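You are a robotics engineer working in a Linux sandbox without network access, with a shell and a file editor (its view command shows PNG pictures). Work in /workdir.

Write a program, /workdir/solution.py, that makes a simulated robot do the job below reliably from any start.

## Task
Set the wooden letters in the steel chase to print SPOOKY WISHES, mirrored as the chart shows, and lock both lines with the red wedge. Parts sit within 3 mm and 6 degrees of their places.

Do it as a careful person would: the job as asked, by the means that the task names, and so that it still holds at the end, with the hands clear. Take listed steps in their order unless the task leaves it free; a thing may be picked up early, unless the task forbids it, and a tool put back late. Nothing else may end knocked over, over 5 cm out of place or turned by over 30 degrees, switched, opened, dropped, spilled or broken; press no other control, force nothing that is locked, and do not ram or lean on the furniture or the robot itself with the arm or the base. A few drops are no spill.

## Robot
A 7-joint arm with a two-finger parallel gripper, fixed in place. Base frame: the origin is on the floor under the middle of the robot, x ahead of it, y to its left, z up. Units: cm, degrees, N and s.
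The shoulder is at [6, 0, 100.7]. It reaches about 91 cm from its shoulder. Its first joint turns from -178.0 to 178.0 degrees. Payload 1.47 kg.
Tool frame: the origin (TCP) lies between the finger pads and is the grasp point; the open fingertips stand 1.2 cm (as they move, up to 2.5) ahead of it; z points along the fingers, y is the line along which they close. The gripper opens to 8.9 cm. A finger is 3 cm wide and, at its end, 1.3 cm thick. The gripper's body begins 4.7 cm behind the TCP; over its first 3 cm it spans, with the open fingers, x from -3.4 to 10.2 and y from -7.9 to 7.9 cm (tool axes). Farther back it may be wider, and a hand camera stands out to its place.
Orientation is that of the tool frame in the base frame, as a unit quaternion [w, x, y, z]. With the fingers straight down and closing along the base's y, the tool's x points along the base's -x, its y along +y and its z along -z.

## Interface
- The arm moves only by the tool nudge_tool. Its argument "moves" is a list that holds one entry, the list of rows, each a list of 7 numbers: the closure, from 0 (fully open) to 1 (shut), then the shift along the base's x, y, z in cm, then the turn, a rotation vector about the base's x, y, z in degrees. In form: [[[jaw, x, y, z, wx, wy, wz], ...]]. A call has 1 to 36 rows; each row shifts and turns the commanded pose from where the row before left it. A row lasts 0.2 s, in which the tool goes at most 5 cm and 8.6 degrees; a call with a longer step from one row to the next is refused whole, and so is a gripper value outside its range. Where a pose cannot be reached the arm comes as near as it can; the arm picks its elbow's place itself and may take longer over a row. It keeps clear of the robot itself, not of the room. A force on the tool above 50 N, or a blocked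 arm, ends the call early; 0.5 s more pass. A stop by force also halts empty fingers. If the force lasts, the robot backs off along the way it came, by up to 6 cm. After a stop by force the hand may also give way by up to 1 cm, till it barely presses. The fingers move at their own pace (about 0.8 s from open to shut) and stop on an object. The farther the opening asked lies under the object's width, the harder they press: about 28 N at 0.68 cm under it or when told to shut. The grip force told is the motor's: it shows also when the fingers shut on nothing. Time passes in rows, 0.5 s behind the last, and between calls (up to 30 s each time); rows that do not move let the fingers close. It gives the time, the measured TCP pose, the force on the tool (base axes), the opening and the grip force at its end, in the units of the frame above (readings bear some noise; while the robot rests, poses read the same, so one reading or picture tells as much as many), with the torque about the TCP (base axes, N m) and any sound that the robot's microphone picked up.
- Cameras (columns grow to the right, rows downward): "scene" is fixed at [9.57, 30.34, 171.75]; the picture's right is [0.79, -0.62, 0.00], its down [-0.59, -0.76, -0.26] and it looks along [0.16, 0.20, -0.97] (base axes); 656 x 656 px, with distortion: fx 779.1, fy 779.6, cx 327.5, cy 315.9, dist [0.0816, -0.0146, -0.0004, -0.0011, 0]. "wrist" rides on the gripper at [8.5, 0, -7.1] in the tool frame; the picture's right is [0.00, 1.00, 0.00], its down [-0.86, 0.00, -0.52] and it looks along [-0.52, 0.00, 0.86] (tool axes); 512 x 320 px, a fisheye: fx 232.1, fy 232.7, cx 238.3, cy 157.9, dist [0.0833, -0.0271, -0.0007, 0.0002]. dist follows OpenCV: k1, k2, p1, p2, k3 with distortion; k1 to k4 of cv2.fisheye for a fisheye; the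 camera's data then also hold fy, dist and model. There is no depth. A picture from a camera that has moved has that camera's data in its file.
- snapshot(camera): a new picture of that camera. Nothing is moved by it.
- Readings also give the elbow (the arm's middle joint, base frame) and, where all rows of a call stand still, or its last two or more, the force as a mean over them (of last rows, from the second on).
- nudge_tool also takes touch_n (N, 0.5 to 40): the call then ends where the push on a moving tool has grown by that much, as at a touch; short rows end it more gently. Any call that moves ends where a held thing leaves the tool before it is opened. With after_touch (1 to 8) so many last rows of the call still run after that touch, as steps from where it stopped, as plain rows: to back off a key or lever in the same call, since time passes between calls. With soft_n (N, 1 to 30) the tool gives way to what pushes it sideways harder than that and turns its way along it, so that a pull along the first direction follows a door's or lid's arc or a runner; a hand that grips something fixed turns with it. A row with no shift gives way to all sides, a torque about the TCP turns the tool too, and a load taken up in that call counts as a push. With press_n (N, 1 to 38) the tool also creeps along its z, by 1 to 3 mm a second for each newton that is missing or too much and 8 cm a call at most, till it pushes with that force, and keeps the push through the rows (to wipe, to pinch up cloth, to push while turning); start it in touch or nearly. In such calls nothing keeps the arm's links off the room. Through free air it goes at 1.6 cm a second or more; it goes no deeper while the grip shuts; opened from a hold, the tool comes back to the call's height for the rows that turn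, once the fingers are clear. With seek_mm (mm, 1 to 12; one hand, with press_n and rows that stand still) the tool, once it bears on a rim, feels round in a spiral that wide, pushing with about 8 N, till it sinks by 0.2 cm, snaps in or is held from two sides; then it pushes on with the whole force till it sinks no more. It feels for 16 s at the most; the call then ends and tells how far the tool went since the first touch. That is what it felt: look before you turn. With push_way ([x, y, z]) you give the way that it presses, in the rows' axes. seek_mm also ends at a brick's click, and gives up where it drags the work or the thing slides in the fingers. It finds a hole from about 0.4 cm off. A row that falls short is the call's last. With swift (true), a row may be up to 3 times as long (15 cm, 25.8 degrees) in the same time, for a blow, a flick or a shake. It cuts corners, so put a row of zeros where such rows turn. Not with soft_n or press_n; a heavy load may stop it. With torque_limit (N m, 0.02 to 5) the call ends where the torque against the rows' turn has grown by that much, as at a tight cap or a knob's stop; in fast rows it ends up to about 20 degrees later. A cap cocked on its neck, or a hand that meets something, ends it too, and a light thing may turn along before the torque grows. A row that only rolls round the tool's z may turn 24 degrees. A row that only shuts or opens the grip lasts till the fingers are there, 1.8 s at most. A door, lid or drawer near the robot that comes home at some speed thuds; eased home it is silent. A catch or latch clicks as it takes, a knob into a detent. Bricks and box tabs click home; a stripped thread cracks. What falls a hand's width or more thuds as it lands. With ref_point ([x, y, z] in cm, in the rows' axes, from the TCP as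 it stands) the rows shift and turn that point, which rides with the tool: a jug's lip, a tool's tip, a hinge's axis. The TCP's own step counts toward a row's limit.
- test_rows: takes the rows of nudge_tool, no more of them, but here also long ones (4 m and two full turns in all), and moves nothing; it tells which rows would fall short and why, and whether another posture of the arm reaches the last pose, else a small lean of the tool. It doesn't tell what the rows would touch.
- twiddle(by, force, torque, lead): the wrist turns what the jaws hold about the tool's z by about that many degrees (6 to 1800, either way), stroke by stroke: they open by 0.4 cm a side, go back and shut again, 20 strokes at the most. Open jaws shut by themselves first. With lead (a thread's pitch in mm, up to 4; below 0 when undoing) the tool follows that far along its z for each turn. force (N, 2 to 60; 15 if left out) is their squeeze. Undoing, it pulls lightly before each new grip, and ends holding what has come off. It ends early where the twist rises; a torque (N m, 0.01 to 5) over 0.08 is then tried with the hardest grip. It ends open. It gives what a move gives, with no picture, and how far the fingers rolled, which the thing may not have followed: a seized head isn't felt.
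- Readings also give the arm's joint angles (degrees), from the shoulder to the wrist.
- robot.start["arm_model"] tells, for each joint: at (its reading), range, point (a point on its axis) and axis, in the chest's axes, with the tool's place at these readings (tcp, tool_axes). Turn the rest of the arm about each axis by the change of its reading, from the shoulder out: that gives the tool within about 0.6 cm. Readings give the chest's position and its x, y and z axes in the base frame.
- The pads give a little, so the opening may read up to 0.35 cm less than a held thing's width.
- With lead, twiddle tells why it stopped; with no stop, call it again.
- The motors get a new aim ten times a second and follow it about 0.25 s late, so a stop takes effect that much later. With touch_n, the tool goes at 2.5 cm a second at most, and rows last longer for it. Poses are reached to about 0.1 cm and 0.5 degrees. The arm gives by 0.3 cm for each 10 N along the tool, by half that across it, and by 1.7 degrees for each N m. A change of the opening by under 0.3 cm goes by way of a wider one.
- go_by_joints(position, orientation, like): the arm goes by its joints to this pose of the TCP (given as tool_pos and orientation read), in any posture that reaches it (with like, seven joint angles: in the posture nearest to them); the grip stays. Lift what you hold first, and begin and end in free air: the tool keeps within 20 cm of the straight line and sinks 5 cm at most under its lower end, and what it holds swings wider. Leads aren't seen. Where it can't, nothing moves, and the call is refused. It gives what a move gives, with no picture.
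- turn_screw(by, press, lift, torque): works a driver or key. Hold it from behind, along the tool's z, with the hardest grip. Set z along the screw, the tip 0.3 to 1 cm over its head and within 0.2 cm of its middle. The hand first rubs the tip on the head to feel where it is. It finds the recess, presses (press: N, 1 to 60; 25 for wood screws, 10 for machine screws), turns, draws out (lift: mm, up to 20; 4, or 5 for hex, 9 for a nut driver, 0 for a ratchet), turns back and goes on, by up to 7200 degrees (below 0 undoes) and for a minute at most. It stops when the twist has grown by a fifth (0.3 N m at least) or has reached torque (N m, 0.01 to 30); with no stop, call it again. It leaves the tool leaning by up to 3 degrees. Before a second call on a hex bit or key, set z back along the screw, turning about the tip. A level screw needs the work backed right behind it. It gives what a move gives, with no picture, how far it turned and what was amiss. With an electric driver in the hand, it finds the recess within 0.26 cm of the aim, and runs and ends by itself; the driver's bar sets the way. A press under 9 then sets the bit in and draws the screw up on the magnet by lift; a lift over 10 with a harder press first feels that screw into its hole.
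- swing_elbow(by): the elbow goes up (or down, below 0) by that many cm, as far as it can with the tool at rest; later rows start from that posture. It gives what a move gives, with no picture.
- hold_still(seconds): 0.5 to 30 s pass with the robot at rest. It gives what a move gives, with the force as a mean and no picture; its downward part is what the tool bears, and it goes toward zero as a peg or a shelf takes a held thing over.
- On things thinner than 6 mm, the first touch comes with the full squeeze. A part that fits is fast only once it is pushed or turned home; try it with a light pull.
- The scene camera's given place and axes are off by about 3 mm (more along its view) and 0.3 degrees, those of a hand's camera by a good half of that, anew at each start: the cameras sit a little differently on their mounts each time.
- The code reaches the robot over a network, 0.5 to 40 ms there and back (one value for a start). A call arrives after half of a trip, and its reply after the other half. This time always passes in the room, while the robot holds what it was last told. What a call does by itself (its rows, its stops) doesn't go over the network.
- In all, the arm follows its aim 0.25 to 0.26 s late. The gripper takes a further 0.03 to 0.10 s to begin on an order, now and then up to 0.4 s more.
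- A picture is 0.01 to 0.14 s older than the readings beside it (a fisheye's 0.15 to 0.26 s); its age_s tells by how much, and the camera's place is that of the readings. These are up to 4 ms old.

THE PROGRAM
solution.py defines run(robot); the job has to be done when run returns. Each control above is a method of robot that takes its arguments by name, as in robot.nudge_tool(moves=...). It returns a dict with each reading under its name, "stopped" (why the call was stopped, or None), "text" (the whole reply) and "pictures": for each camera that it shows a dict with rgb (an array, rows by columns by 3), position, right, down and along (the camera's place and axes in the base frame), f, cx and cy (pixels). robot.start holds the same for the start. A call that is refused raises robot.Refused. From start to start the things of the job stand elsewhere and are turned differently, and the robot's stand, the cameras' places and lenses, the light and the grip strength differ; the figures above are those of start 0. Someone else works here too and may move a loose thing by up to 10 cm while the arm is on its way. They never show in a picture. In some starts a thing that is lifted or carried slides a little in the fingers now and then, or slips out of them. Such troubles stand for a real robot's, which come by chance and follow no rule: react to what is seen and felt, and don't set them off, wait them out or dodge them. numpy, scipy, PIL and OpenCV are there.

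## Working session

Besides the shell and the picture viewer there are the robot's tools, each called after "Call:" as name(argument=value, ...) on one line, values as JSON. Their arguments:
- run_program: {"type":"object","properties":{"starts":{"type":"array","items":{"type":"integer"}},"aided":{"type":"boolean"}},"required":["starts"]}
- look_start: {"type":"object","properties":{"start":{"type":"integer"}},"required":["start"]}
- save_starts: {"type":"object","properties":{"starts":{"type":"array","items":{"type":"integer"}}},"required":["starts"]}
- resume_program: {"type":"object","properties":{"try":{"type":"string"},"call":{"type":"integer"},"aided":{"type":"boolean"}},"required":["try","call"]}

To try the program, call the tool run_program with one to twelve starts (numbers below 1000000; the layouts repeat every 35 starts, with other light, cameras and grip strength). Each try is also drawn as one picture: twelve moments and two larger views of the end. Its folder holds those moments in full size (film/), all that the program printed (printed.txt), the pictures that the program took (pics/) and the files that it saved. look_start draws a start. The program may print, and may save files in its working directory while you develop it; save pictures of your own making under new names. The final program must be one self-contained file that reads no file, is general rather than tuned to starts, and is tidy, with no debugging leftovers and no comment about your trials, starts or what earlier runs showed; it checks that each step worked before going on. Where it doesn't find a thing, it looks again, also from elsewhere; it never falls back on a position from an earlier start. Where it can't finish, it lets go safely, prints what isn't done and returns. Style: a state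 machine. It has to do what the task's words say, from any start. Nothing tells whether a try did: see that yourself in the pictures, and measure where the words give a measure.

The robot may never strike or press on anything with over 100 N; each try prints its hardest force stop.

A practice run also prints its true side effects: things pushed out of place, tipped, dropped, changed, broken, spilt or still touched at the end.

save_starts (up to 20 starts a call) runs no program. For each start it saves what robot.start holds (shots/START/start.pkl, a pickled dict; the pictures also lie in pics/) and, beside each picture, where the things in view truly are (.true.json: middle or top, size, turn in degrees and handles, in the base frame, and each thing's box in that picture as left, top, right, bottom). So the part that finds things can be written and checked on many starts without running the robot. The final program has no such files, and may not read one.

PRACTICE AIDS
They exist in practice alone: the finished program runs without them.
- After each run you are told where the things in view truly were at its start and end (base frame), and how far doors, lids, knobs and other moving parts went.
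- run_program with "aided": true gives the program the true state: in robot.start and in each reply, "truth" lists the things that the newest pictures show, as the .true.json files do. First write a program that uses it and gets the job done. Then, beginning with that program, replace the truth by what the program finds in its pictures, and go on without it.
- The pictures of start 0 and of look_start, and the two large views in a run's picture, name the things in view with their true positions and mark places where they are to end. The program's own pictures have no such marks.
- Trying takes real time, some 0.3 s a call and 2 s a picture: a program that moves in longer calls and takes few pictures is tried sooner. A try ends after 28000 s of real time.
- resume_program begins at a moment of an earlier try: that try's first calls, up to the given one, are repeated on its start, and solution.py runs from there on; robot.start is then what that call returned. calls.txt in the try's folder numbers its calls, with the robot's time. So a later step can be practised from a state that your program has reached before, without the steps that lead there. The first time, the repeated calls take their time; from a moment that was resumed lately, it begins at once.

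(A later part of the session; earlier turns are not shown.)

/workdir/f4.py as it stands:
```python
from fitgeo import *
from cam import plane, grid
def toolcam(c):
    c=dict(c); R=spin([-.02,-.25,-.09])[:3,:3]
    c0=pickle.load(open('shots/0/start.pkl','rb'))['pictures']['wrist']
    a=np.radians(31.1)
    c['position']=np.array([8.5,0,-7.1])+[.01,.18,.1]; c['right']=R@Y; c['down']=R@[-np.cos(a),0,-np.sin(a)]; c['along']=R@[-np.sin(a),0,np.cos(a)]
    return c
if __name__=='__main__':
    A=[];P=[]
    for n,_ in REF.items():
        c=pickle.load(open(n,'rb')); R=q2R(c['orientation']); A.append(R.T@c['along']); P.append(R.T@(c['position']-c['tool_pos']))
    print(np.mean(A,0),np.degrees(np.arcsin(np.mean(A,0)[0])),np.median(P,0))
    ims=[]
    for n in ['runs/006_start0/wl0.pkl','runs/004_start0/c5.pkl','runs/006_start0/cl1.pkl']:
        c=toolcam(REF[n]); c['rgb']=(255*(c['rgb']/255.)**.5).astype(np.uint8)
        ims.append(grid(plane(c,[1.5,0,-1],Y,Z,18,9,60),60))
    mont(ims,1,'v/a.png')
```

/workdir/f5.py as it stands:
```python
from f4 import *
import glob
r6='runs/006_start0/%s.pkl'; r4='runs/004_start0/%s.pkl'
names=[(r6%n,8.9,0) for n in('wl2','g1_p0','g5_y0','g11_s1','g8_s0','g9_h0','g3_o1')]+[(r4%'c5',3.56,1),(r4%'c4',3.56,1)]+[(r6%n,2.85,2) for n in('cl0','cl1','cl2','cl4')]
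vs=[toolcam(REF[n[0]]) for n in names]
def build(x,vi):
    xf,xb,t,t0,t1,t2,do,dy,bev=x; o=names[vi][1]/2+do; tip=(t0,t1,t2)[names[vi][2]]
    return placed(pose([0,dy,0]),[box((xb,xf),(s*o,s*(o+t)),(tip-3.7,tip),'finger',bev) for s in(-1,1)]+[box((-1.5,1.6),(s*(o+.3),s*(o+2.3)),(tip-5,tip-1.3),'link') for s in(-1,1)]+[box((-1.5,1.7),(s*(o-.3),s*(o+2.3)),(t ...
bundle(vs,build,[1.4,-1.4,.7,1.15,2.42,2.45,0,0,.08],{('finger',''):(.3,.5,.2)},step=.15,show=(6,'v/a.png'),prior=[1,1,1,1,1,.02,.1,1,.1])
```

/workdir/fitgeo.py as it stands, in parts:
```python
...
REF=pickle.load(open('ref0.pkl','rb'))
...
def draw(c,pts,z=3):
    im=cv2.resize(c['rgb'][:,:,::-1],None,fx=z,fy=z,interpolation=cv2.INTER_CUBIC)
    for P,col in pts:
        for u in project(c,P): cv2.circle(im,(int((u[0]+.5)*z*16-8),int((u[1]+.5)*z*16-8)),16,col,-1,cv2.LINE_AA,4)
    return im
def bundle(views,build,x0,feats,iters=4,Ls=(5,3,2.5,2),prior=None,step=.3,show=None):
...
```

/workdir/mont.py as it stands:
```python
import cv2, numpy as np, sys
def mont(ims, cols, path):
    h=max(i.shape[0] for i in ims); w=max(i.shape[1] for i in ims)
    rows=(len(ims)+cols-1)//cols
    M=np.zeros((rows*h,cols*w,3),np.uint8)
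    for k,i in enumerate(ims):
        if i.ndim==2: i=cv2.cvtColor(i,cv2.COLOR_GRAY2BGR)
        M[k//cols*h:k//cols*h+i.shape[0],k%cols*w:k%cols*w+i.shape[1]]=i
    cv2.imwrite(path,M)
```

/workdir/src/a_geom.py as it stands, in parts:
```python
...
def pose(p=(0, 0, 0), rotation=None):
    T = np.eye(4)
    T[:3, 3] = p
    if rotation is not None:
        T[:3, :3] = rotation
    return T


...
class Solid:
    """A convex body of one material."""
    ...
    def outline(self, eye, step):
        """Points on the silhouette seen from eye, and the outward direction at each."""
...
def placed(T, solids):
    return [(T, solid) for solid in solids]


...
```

View /workdir/v/a.png

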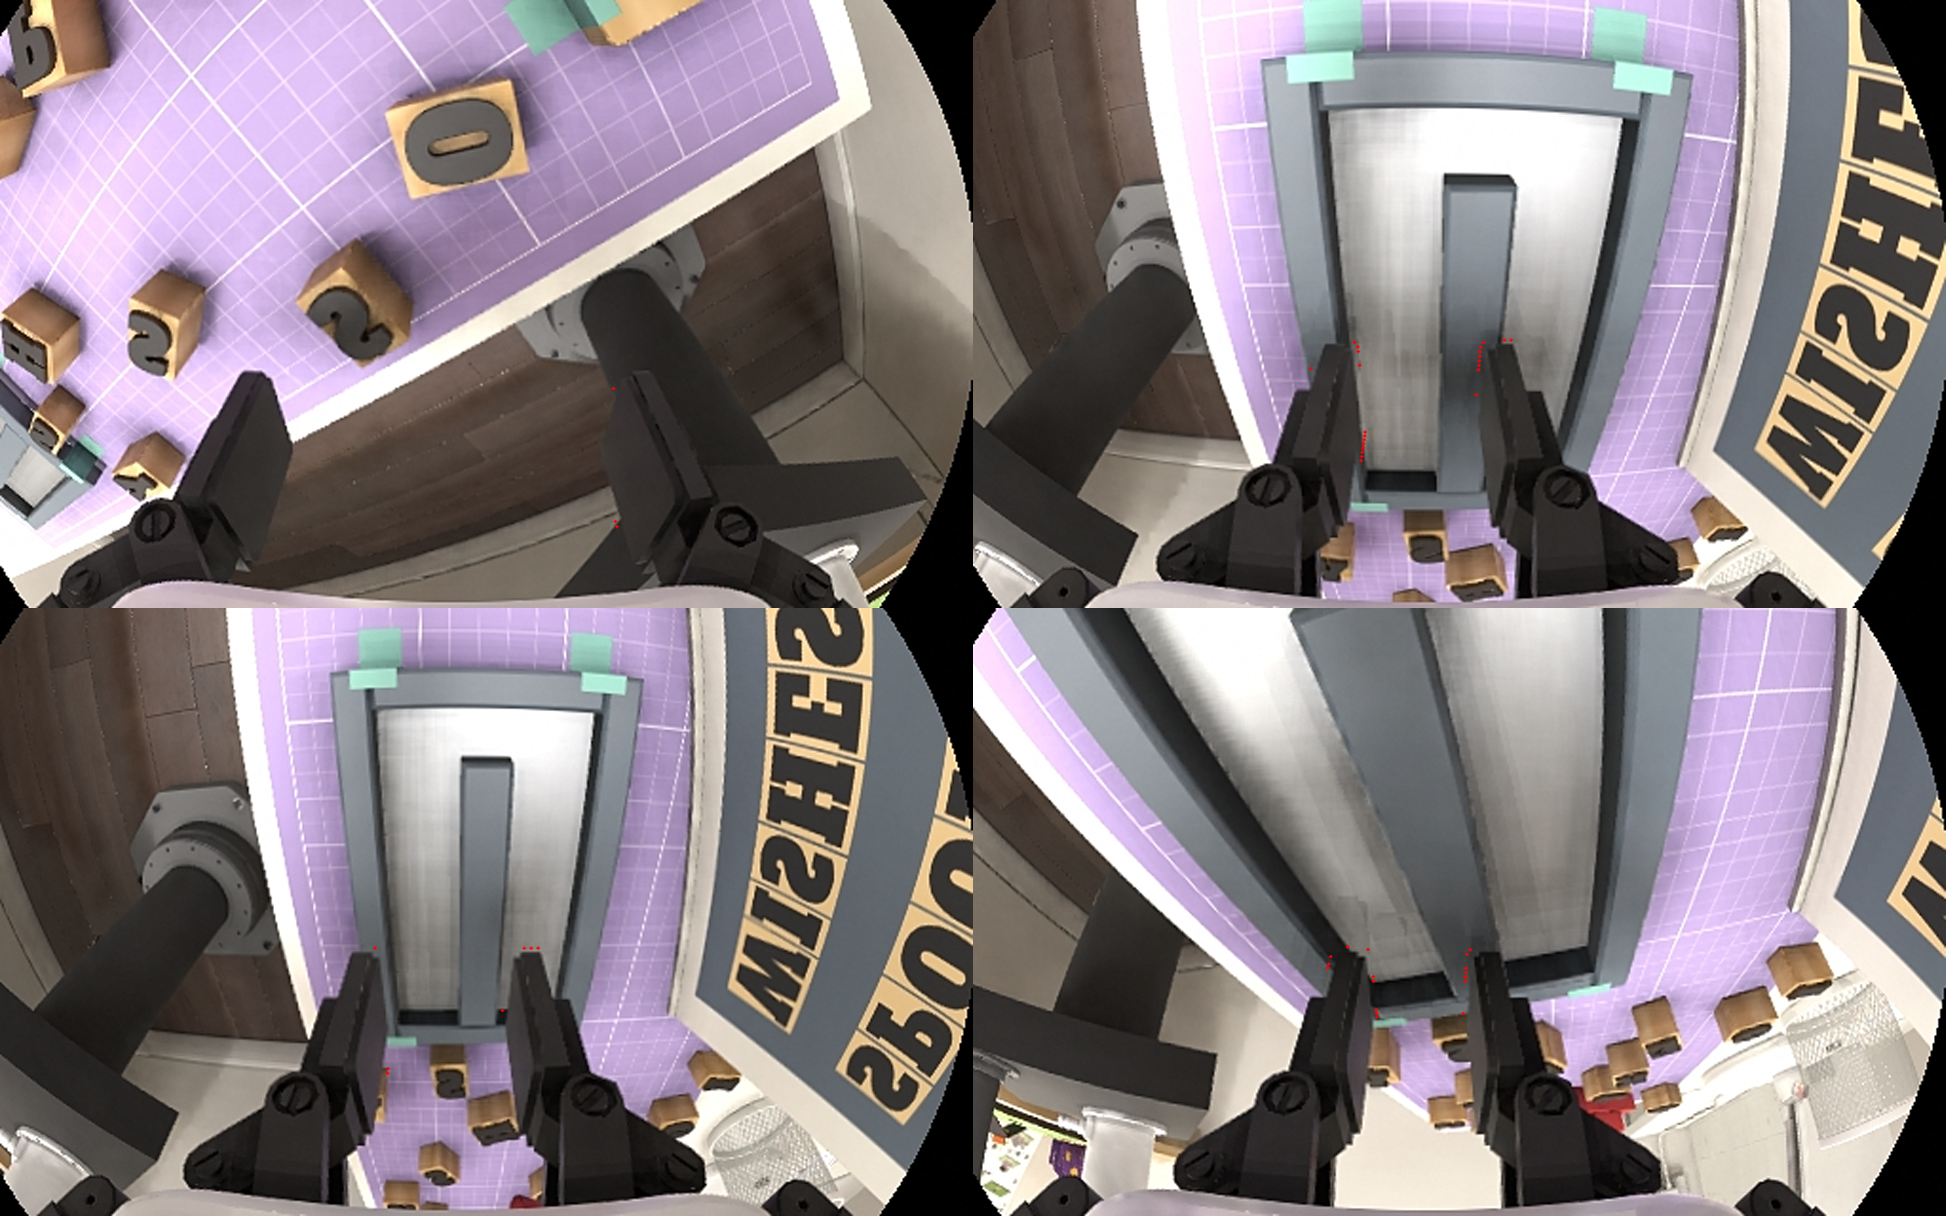

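```bash
cd /workdir && cat > f6.py <<'E'
exec(open('f5.py').read().split('bundle(')[0])
x=[1.4,-1.4,.7,1.15,2.42,2.45,0,0,.08]
ims=[]
for vi in (1,9):
    c=dict(vs[vi]); c['rgb']=(255*(c['rgb']/255.)**.5).astype(np.uint8)
    pts=[(s.outline(c['position'],.15)[0],(0,0,255)) for T,s in build(x,vi)[:2]]
    ims.append(draw(c,pts,6)[950:1800,500:2400])
mont(ims,1,'v/a.png')
E
python3 f6.py
```

```text
(no output)
```

View /workdir/v/a.png

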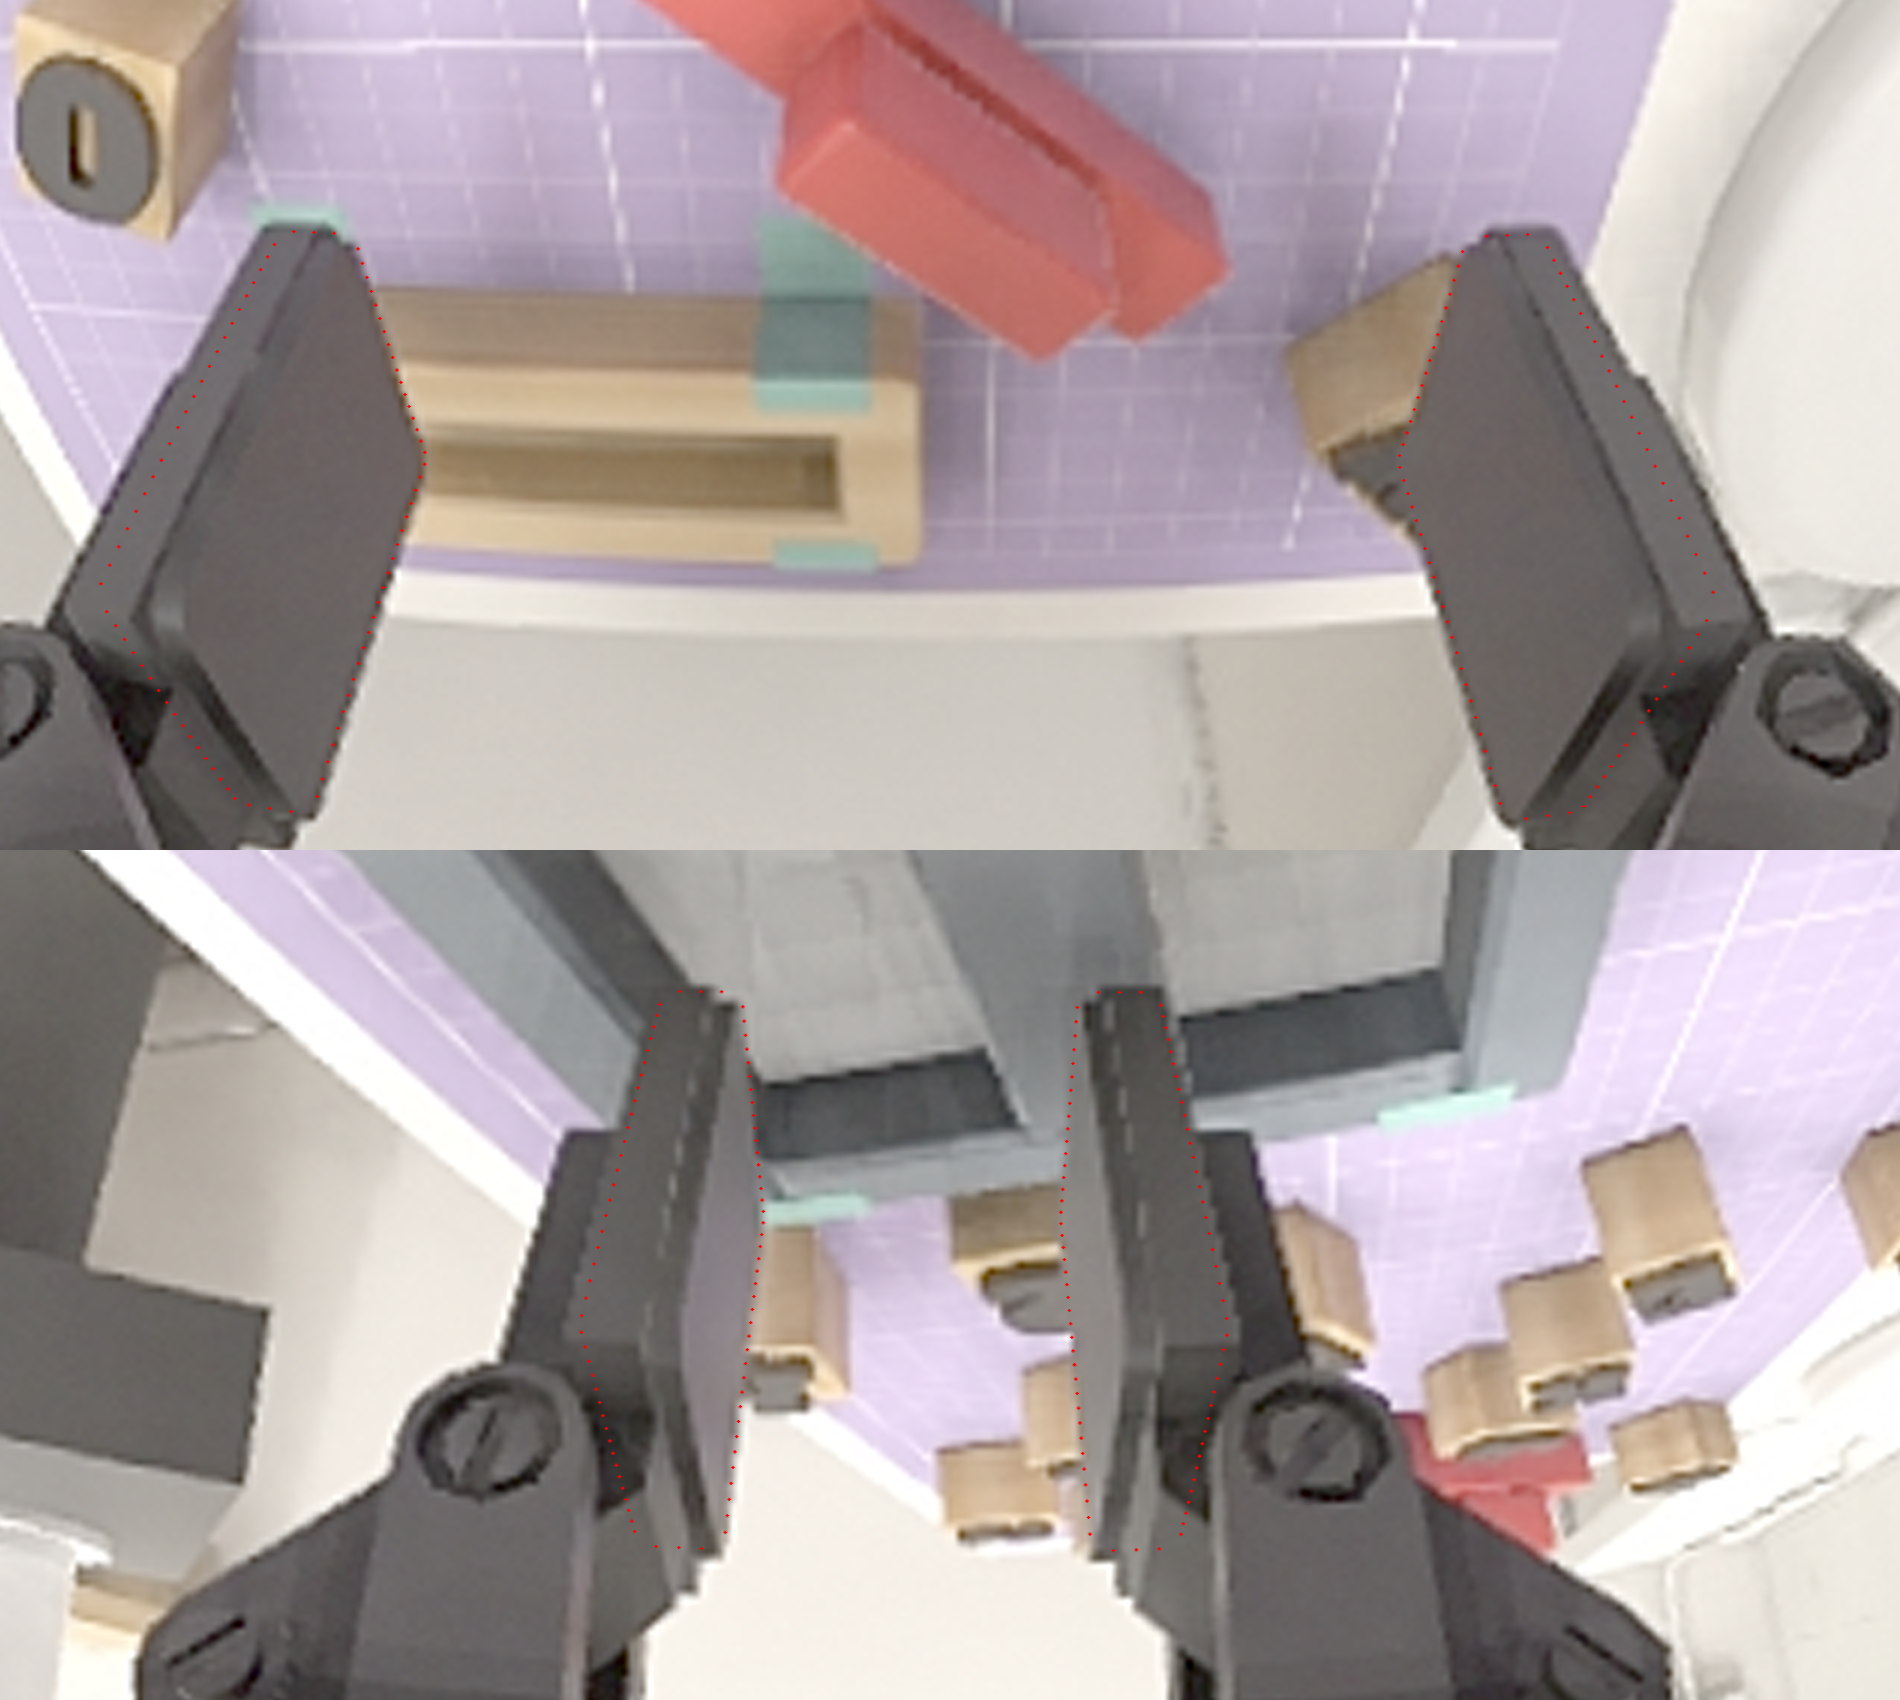

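```bash
cd /workdir && cat > f5.py <<'E'
from f4 import *
import glob
r6='runs/006_start0/%s.pkl'; r4='runs/004_start0/%s.pkl'
names=[(r6%n,8.9,0) for n in('wl2','g1_p0','g5_y0','g11_s1','g8_s0','g9_h0','g10_e0')]+[(r4%'c5',3.56,1),(r4%'c4',3.56,1)]+[(r6%n,2.85,2) for n in('cl0','cl1','cl2','cl4')]
vs=[toolcam(REF[n[0]]) for n in names]
def build(x,vi):
    xf,xb,t,t0,t1,t2,do,dy,tt=x; o=names[vi][1]/2+do; tip=(t0,t1,t2)[names[vi][2]]
    S=[]
    for s in(-1,1):
        S.append(Solid([[a,s*(o+b),z] for a in(xb,xf) for b,z in((0,tip-.06),(.2,tip),(t,tip),(0,tip-3.7),(tt,tip-3.7))],'finger'))
    return placed(pose([0,dy,0]),S+[box((-.9,1.2),(s*(o+.3),s*(o+2.3)),(tip-5,tip-1.2),'link') for s in(-1,1)]+[box((-1.7,1.7),(s*(o-.3),s*(o+2.3)),(tip-5,tip-3.2),'link') for s in(-1,1)])
bundle(vs,build,[1.4,-1.4,.72,1.15,2.42,2.45,0,0,.9],{('finger',''):(.3,.5,.2)},step=.1,show=(6,'v/a.png'),prior=[.1,.1,.1,.1,.1,.02,.1,.1,.1],Ls=(2,2,2))
E
python3 f5.py
```

```text
1620 0.172 [ 1.461 -1.447  0.73   1.124  2.319  2.373 -0.005 -0.006  0.91 ]
1688 0.172 [ 1.459 -1.449  0.735  1.124  2.319  2.375 -0.004 -0.006  0.915]
1690 0.171 [ 1.458 -1.448  0.738  1.124  2.314  2.376 -0.005 -0.006  0.918]
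```

```bash
cd /workdir; ls; cat src/a_geom.py; cat cam.py; cat lib0.py; cat solution.py | tail -60
```

```text
blk0.pkl
cam.py
f1.py
f2.py
f3.py
f4.py
f5.py
f6.py
fitgeo.py
g2.py
g3.py
gly0.pkl
gridfit.py
lay.py
lib0.py
mont.py
pics
ref0.pkl
runs
shots
solution.py
src
start0
v
import itertools
from dataclasses import dataclass, field

import cv2
import numpy as np
from scipy import ndimage
from scipy.spatial import ConvexHull
from scipy.spatial.transform import Rotation

# ---------------------------------------------------------------- geometry

X, Y, Z = np.eye(3)


def pose(p=(0, 0, 0), rotation=None):
    T = np.eye(4)
    T[:3, 3] = p
    if rotation is not None:
        T[:3, :3] = rotation
    return T


def spin(vector):
    """The turn by a rotation vector in degrees, as a pose."""
    return pose(rotation=Rotation.from_rotvec(np.radians(vector)).as_matrix())


def level(p, yaw):
    return pose(p) @ spin(Z * yaw)


def inv(T):
    return pose(-T[:3, :3].T @ T[:3, 3], T[:3, :3].T)


def carry(T, points):
    return np.asarray(points, float) @ T[:3, :3].T + T[:3, 3]


def turn_of(T):
    return Rotation.from_matrix(T[:3, :3]).as_rotvec(degrees=True)


def yaw_of(T):
    """The heading of a pose whose y axis is about level."""
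    return np.degrees(np.arctan2(-T[0, 1], T[1, 1]))


def wrap(angle, period=360.0):
    return (angle + period / 2) % period - period / 2


def unit(v):
    return v / (np.linalg.norm(v, axis=-1, keepdims=True) + 1e-12)


class Solid:
    """A convex body of one material."""

    def __init__(self, corners, material):
        hull = ConvexHull(corners)
        self.corners = hull.points[hull.vertices]
        self.planes = np.unique(hull.equations.round(6), axis=0)
        self.material = material

    def entry(self, origin, rays):
        """How far each ray runs before it enters the body (inf: it misses)."""
        speed = rays @ self.planes[:, :3].T
        gap = self.planes[:, :3] @ origin + self.planes[:, 3]
        t = -gap / np.where(abs(speed) < 1e-9, 1e-9, speed)
        inward = speed <= -1e-9
        near = np.where(inward, t, -np.inf).max(-1)
        far = np.where(inward, np.inf, t).min(-1)
        return np.where((near < far) & (far > 0), near, np.inf)

    def gap(self, points):
        """A lower bound of each point's distance from the body; below 0 inside it."""
        return (points @ self.planes[:, :3].T + self.planes[:, 3]).max(-1)

    def outline(self, eye, step):
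        """Points on the silhouette seen from eye, and the outward direction at each."""
        middle = self.corners.mean(0)
        sight = unit(self.corners - eye)
        ahead = unit(sight.mean(0))
        side = unit(np.cross(ahead, np.eye(3)[abs(ahead).argmin()]))
        flat = sight @ np.c_[side, np.cross(ahead, side)] / np.maximum(sight @ ahead, 0.02)[:, None]
        ring = self.corners[cv2.convexHull(flat.astype(np.float32), returnPoints=False).ravel()]
        points, outward = [np.zeros((0, 3))], [np.zeros((0, 3))]
        for a, b in zip(ring, np.roll(ring, -1, 0)):
            count = int(np.linalg.norm(b - a) / step)
            if count:
                normal = unit(np.cross(b - a, a - eye))
                points.append(a + (b - a) * (np.arange(count)[:, None] + 0.5) / count)
                outward.append(np.tile(normal * np.sign(normal @ (a - middle)), (count, 1)))
        return np.concatenate(points), np.concatenate(outward)


def box(xs, ys, zs, material, bevel=0.0):
    corners = np.array(list(itertools.product(xs, ys, zs)), float)
    if bevel:
        inward = bevel * np.sign(corners.mean(0) - corners)
        corners = np.concatenate([corners + inward * (1 - axis) for axis in np.eye(3)])
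    return Solid(corners, material)


def placed(T, solids):
    return [(T, solid) for solid in solids]


def cast(scene, eye, targets):
    """The material and distance of the first solid on the way from eye through each target."""
    rays = unit(targets - eye)
    depth = np.full(len(rays), np.inf)
    material = np.full(len(rays), "", dtype="U8")
    for T, solid in scene:
        t = solid.entry(carry(inv(T), eye), rays @ T[:3, :3])
        material[t < depth] = solid.material
        depth = np.minimum(depth, t)
    return material, depth


import numpy as np, cv2, pickle
from mont import mont
def project(c,P):
    d=np.asarray(P,float)-c['position']
    x=d@c['right']; y=d@c['down']; z=d@c['along']
    k=c['dist']
    if c['model']=='fisheye':
        r=np.hypot(x,y)+1e-9; t=np.arctan2(r,z); t2=t*t
        s=t*(1+t2*(k[0]+t2*(k[1]+t2*(k[2]+t2*k[3]))))/r
        u,v=x*s,y*s
    else:
        x,y=x/z,y/z; r2=x*x+y*y; s=1+r2*(k[0]+r2*(k[1]+r2*k[4]))
        u=x*s+2*k[2]*x*y+k[3]*(r2+2*x*x); v=y*s+k[2]*(r2+2*y*y)+2*k[3]*x*y
    return np.stack([c['f']*u+c['cx'],c['fy']*v+c['cy']],-1)
def plane(c,o,ex,ey,w,h,res):
    xs=(np.arange(int(w*res))-(int(w*res)-1)/2)/res; ys=-(np.arange(int(h*res))-(int(h*res)-1)/2)/res
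    P=np.array(o,float)+xs[None,:,None]*np.array(ex,float)+ys[:,None,None]*np.array(ey,float)
    uv=project(c,P).astype(np.float32)
    return cv2.remap(np.ascontiguousarray(c['rgb'][:,:,::-1]),uv[...,0],uv[...,1],cv2.INTER_CUBIC)
def ortho(c,o,yaw,w,h,res):
    a=np.radians(yaw); return plane(c,o,[np.cos(a),np.sin(a),0],[-np.sin(a),np.cos(a),0],w,h,res)
def grid(im,res,step=1):
    im=im.copy(); h,w=im.shape[:2]
    for i in range(-40,41):
        x=int(round((w-1)/2+i*res*step)); y=int(round((h-1)/2-i*res*step))
        if 0<=x<w: cv2.line(im,(x,0),(x,12),(0,255,255),1); cv2.putText(im,str(i*step),(x+2,24),0,.4,(0,0,255))
        if 0<=y<h: cv2.line(im,(0,y),(12,y),(0,255,255),1); cv2.putText(im,str(i*step),(14,y+4),0,.4,(0,0,255))
        for j in range(-40,41):
            yy=int(round((h-1)/2-j*res*step))
            if 0<=x<w and 0<=yy<h: im[yy,x]=(0,255,255)
    return im
def L(p): return pickle.load(open(p,'rb'))
import numpy as np, cv2, pickle, time
from scipy.spatial.transform import Rotation as Rot
def q2R(q): return Rot.from_quat([q[1],q[2],q[3],q[0]]).as_matrix()
def R2q(R):
    q=Rot.from_matrix(R).as_quat(); return [q[3],q[0],q[1],q[2]]
def down(yaw,pitch=0,roll=0):
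    return (Rot.from_euler('z',yaw,degrees=True)*Rot.from_quat([0,1,0,0])*Rot.from_euler('y',pitch,degrees=True)*Rot.from_euler('x',roll,degrees=True)).as_matrix()
class A:
    def __init__(s,robot):
        s.r=robot; s.last=robot.start; s.p=np.array(robot.start['tool_pos'],float); s.R=q2R(robot.start['orientation']); s.jaw=0.; s.n=0; s.log=[]
    def rows(s,p,R,step=4.,ang=8.):
        d=np.array(p,float)-s.p; w=Rot.from_matrix(R@s.R.T).as_rotvec(degrees=True)
        n=int(max(1,np.ceil(np.linalg.norm(d)/step),np.ceil(np.linalg.norm(w)/ang)))
        return [[s.jaw,*(d/n),*(w/n)] for _ in range(n)]
    def go(s,p,R=None,step=4.,still=0,**k):
        R=s.R if R is None else R
        rows=s.rows(p,R,step)+[[s.jaw,0,0,0,0,0,0]]*still
        t=time.time()
        for i in range(0,len(rows),36):
            s.last=s.r.nudge_tool(moves=[[[float(x) for x in r] for r in rows[i:i+36]]],**k)
        s.p=np.array(p,float); s.R=R
        l=s.last
        print('go',np.round(p,2),'->',l['tool_pos'],l['orientation'],l['ft_force'],l['opening'],l['grasp_force'],l['stopped'],l['joint angles'],l['time'],list(l.get('pictures',{})))
        if l['stopped']: s.p=np.array(l['tool_pos']); s.R=q2R(l['orientation'])
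        return l
    def snap(s,name,cam='wrist'):
        l=s.r.snapshot(camera=cam)
        pic=dict(l['pictures'][cam]); pic['tool_pos']=l.get('tool_pos',s.last['tool_pos']); pic['orientation']=l.get('orientation',s.last['orientation']); pic['truth']=l.get('truth'); pic['opening']=l.get('opening')
        pickle.dump(pic,open(name+'.pkl','wb'))
        return l
def relyaw(p,yaw):
    az=np.degrees(np.arctan2(p[1],p[0]-6)); return (yaw-az)%360
def goy(a,p,yaw,pitch=0,still=0,step=4.,**k):
    # turn the right way round
    x=a.R@np.array([0,1.,0]); y0=np.degrees(np.arctan2(x[1],x[0]))-90
    az0=np.degrees(np.arctan2(a.p[1],a.p[0]-6)); az1=np.degrees(np.arctan2(p[1],p[0]-6))
    Y0=az0+(y0-az0)%360; Y1=az1+(yaw-az1)%360
    if abs(Y1-Y0)>150:
        n=3; p0=a.p.copy()
        for i in (1,2): a.go(p0+(np.array(p)-p0)*i/3,down(Y0+(Y1-Y0)*i/3),step=step)
    return a.go(p,down(yaw,pitch),still=still,step=step,**k)
def camat(a,c,yaw,pitch,name,via=None):
    R=down(yaw,pitch); p=np.array(c,float)-R@np.array([8.5,0,-7.1])
    if via: a.go([a.p[0],a.p[1],via]); goy(a,[p[0],p[1],via],yaw,pitch)
    goy(a,p,yaw,pitch,still=3); a.snap(name)
        n=int(max(1,np.ceil(np.linalg.norm(d)/step),np.ceil(np.linalg.norm(w)/ang)))
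        return [[s.jaw,*(d/n),*(w/n)] for _ in range(n)]
    def go(s,p,R=None,step=4.,still=0,**k):
        R=s.R if R is None else R
        rows=s.rows(p,R,step)+[[s.jaw,0,0,0,0,0,0]]*still
        t=time.time()
        for i in range(0,len(rows),36):
            s.last=s.r.nudge_tool(moves=[[[float(x) for x in r] for r in rows[i:i+36]]],**k)
        s.p=np.array(p,float); s.R=R
        l=s.last
        print('go',np.round(p,2),'->',l['tool_pos'],l['orientation'],l['ft_force'],l['opening'],l['grasp_force'],l['stopped'],l['joint angles'],l['time'],list(l.get('pictures',{})))
        if l['stopped']: s.p=np.array(l['tool_pos']); s.R=q2R(l['orientation'])
        return l
    def snap(s,name,cam='wrist'):
        l=s.r.snapshot(camera=cam)
        pic=dict(l['pictures'][cam]); pic['tool_pos']=l.get('tool_pos',s.last['tool_pos']); pic['orientation']=l.get('orientation',s.last['orientation']); pic['truth']=l.get('truth'); pic['opening']=l.get('opening')
        pickle.dump(pic,open(name+'.pkl','wb'))
        return l
def relyaw(p,yaw):
    az=np.degrees(np.arctan2(p[1],p[0]-6)); return (yaw-az)%360
def goy(a,p,yaw,pitch=0,still=0,step=4.,**k):
    # turn the right way round
    x=a.R@np.array([0,1.,0]); y0=np.degrees(np.arctan2(x[1],x[0]))-90
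    az0=np.degrees(np.arctan2(a.p[1],a.p[0]-6)); az1=np.degrees(np.arctan2(p[1],p[0]-6))
    Y0=az0+(y0-az0)%360; Y1=az1+(yaw-az1)%360
    if abs(Y1-Y0)>150:
        n=3; p0=a.p.copy()
        for i in (1,2): a.go(p0+(np.array(p)-p0)*i/3,down(Y0+(Y1-Y0)*i/3),step=step)
    return a.go(p,down(yaw,pitch),still=still,step=step,**k)
def camat(a,c,yaw,pitch,name,via=None):
    R=down(yaw,pitch); p=np.array(c,float)-R@np.array([8.5,0,-7.1])
    if via: a.go([a.p[0],a.p[1],via]); goy(a,[p[0],p[1],via],yaw,pitch)
    goy(a,p,yaw,pitch,still=3); a.snap(name)
def run(robot):
    a=A(robot)
    T=[t for t in robot.start['truth'] if 'letter' in t['name']]
    a.go([25,50,100],down(-45))
    for i,t in enumerate(T):
        c=np.array(t['centre'])
        if c[1]>62: yaws=(-100,-170)
        elif c[0]>50: yaws=(-100,-170)
        else: yaws=(-45,-170)
        for j,yaw in enumerate(yaws):
            e=np.array([np.cos(np.radians(yaw)),np.sin(np.radians(yaw)),0])
            if j==1 and t['name'][7] not in 'sohi': continue
            camat(a,np.r_[c[:2],87.0 if c[1]<62 and c[0]<50 and np.hypot(*(c[:2]+6*e[:2]-[44.2,48.1]))>9 else 89]-2*e,yaw,0,'g%d_%s%d'%(i,t['name'][7],j),via=84)
    # wedge from its end and side, low
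    camat(a,[44.2-11.5,48.1-.6,81.5],3,-22,'wl0',via=88)
    camat(a,[44.2-11.5,48.1-.6,83.],3,-25,'wl1')
    camat(a,[44.2-3.7,48.1-.2,90.],-10,0,'wl2',via=88)
    camat(a,[44.2,48.1+11,84],-87,-22,'wl3',via=88)
    camat(a,[44.2,48.1,90],-87,0,'wl4',via=88)
    camat(a,[45,40,88],-135,0,'hold0',via=88)
    a.jaw=0.68
    camat(a,[15.7-13*.707,66.6+13*.707,82.5],-45,-25,'cl0',via=90)
    camat(a,[15.7-6*.707,66.6+6*.707,87],-45,0,'cl1',via=84)
    camat(a,[15.7-8*.707,66.6-8*.707,84],45,-15,'cl2',via=90)
    camat(a,[15.7-2*.707,66.6-2*.707,88],135,0,'cl3',via=92)
    camat(a,[15.7+8*.707,66.6-8*.707,87],135,0,'cl4',via=84)
    a.snap('sc','scene')
```

```bash
cd /workdir; cat fitgeo.py; cat f5.py; cat shots/0/pics/000_scene.true.json | head -c 5000
```

```text
exec(open('src/a_geom.py').read())
import pickle
from cam import project
from mont import mont
from scipy.optimize import least_squares
REF=pickle.load(open('ref0.pkl','rb'))
from lib0 import q2R
def feat(c,w): return c['rgb'].astype(np.float32)@np.float32(w)
def samp(g,uv): return ndimage.map_coordinates(g,[uv[...,1],uv[...,0]],order=3,mode='nearest')
def measure(c,g,P,N,L=3,thr=4):
    uv=project(c,P); T=np.cross(N,unit(P-c['position'])); t=unit(project(c,P+.01*T)-uv); n=t[:,::-1]*[1,-1]
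    n*=np.sign(((project(c,P+.01*N)-uv)*n).sum(1))[:,None]
    s=np.arange(-L-1,L+1.01,.25)
    pr=np.mean([samp(g,uv[:,None]+s[None,:,None]*n[:,None]+k*t[:,None]) for k in(-1,0,1)],0)
    d=ndimage.gaussian_filter1d(pr,2,axis=1,order=1)*4
    k=d[:,4:-4].argmax(1)+4; i=np.arange(len(k)); a,b,e=d[i,k-1],d[i,k],d[i,k+1]
    off=s[k]+.25*np.clip((a-e)/(2*(a-2*b+e)-1e-9),-1,1)
    ok=(b>thr)&(b>=a)&(b>=e)&(uv[:,0]>6)&(uv[:,0]<490)&(uv[:,1]>4)&(uv[:,1]<300)
    return uv+off[:,None]*n,n,ok,off
def fingers(c):
    o=(c.get('opening') or 0)
    return o
def draw(c,pts,z=3):
    im=cv2.resize(c['rgb'][:,:,::-1],None,fx=z,fy=z,interpolation=cv2.INTER_CUBIC)
    for P,col in pts:
        for u in project(c,P): cv2.circle(im,(int((u[0]+.5)*z*16-8),int((u[1]+.5)*z*16-8)),16,col,-1,cv2.LINE_AA,4)
    return im
def bundle(views,build,x0,feats,iters=4,Ls=(5,3,2.5,2),prior=None,step=.3,show=None):
    x=np.array(x0,float)
    for L in Ls:
        J=[];r=[];vis=[]
        for vi,c in enumerate(views):
            sc=build(x,vi); eye=c['position']; dr=[]
            dsc=[build(x+1e-3*e,vi) for e in np.eye(len(x))]
            for si,(T,s) in enumerate(sc):
                if not any(k[0]==s.material for k in feats): continue
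                p,n=s.outline(carry(inv(T),eye),step); P=carry(T,p); N=n@T[:3,:3].T
                if not len(P): continue
                mo,do=cast(sc,eye,P+.03*N); mo2,_=cast(sc,eye,P+.12*N); mi,di=cast([(T,s)],eye,P-.02*N); ma,da=cast(sc,eye,P-.02*N)
                for (a,b),w in feats.items():
                    if a!=s.material: continue
                    m=(mo==b)&(mo2==b)&(da>=di-1e-6)&np.isfinite(di)
                    if m.sum()<1: continue
                    q,nn,ok,off=measure(c,feat(c,w),P[m],N[m],L)
                    Pm,Nm=P[m][ok],N[m][ok]; dr.append((Pm,(0,0,255)))
                    if not len(Pm): continue
                    scale=((project(c,Pm+.01*Nm)-project(c,Pm))*nn[ok]).sum(1)/.01
                    # support function change
                    Nl=Nm@T[:3,:3]; Pl=carry(inv(T),Pm)
                    sup=lambda s:(Nl@s.corners.T).max(1)
                    h0=sup(s)
                    J.append(np.stack([(sup(d[si][1])-h0+((carry(d[si][0],Pl)-Pm)*Nm).sum(1))/1e-3 for d in dsc],1)*scale[:,None]); r.append(off[ok])
            vis.append(dr)
        J=np.concatenate(J); r=np.concatenate(r)
        pr=np.full(len(x),1.) if prior is None else np.array(prior)
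        res=least_squares(lambda d:np.r_[(J@d-r)/.3,(x+d-x0)/pr],np.zeros(len(x)),loss='cauchy'); x=x+res.x
        if L==Ls[-1]: print(len(r),np.median(abs(J@res.x-r)).round(3),x.round(3))
    if show: mont([draw(c,d,1.9) for c,d in zip(views,vis)][show[0]:show[0]+4],2,show[1])
    return x
from f4 import *
import glob
r6='runs/006_start0/%s.pkl'; r4='runs/004_start0/%s.pkl'
names=[(r6%n,8.9,0) for n in('wl2','g1_p0','g5_y0','g11_s1','g8_s0','g9_h0','g10_e0')]+[(r4%'c5',3.56,1),(r4%'c4',3.56,1)]+[(r6%n,2.85,2) for n in('cl0','cl1','cl2','cl4')]
vs=[toolcam(REF[n[0]]) for n in names]
def build(x,vi):
    xf,xb,t,t0,t1,t2,do,dy,tt=x; o=names[vi][1]/2+do; tip=(t0,t1,t2)[names[vi][2]]
    S=[]
    for s in(-1,1):
        S.append(Solid([[a,s*(o+b),z] for a in(xb,xf) for b,z in((0,tip-.06),(.2,tip),(t,tip),(0,tip-3.7),(tt,tip-3.7))],'finger'))
    return placed(pose([0,dy,0]),S+[box((-.9,1.2),(s*(o+.3),s*(o+2.3)),(tip-5,tip-1.2),'link') for s in(-1,1)]+[box((-1.7,1.7),(s*(o-.3),s*(o+2.3)),(tip-5,tip-3.2),'link') for s in(-1,1)])
bundle(vs,build,[1.4,-1.4,.72,1.15,2.42,2.45,0,0,.9],{('finger',''):(.3,.5,.2)},step=.1,show=(6,'v/a.png'),prior=[.1,.1,.1,.1,.1,.02,.1,.1,.1],Ls=(2,2,2))
{"time_s": 0.0, "things": [{"name": "letter s block", "centre": [32.0, 42.9, 76.2], "size": [1.8, 2.8, 2.3], "yaw": 135.0, "tilt": 0, "foot_top_z": [75.0, 77.3], "box": [397, 319, 415, 346]}, {"name": "letter p block", "centre": [39.2, 52.6, 76.2], "size": [2.0, 2.8, 2.3], "yaw": 106.0, "tilt": 0, "foot_top_z": [75.0, 77.3], "box": [389, 228, 414, 258]}, {"name": "letter o block", "centre": [37.9, 64.2, 76.2], "size": [2.1, 2.8, 2.3], "yaw": -40.0, "tilt": 0, "foot_top_z": [75.0, 77.3], "box": [331, 171, 347, 197]}, {"name": "letter o block", "centre": [37.2, 40.9, 76.2], "size": [2.1, 2.8, 2.3], "yaw":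 -156.0, "tilt": 0, "foot_top_z": [75.0, 77.3], "box": [434, 307, 463, 334]}, {"name": "letter k block", "centre": [36.4, 56.6, 76.2], "size": [2.3, 2.8, 2.3], "yaw": 55.0, "tilt": 0, "foot_top_z": [75.0, 77.3], "box": [355, 221, 377, 244]}, {"name": "letter y block", "centre": [21.0, 52.9, 76.2], "size": [2.0, 2.8, 2.3], "yaw": 39.0, "tilt": 0, "foot_top_z": [75.0, 77.3], "box": [276, 313, 302, 336]}, {"name": "letter w block", "centre": [53.0, 49.0, 76.2], "size": [3.1, 2.8, 2.3], "yaw": 176.0, "tilt": 0, "foot_top_z": [75.0, 77.3], "box": [483, 186, 518, 219]}, {"name": "letter i block", "centre": [35.3, 68.5, 76.2], "size": [1.3, 2.8, 2.3], "yaw": 122.0, "tilt": 0, "foot_top_z": [75.0, 77.3], "box": [296, 158, 313, 184]}, {"name": "letter s block", "centre": [22.5, 58.1, 76.2], "size": [1.8, 2.8, 2.3], "yaw": 51.0, "tilt": 0, "foot_top_z": [75.0, 77.3], "box": [262, 277, 285, 295]}, {"name": "letter h block", "centre": [28.0, 56.5, 76.2], "size": [2.4, 2.8, 2.3], "yaw": 158.0, "tilt": 0, "foot_top_z": [75.0, 77.3], "box": [304, 256, 327, 285]}, {"name": "letter e block", "centre": [32.7, 61.2, 76.2], "size": [1.9, 2.8, 2.3], "yaw": 66.0, "tilt": 0, "foot_top_z": [75.0, 77.3], "box": [310, 211, 334, 234]}, {"name": "letter s block", "centre": [30.0, 49.5, 76.2], "size": [1.8, 2.8, 2.3], "yaw": 74.0, "tilt": 0, "foot_top_z": [75.0, 77.3], "box": [348, 290, 374, 314]}, {"name": "locking wedge", "centre": [44.2, 48.1, 77.0], "size": [1.6, 7.4, 4.0], "yaw": 93.0, "tilt": 0, "foot_top_z": [75.0, 79.0], "box": [428, 222, 480, 269]}]}
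```

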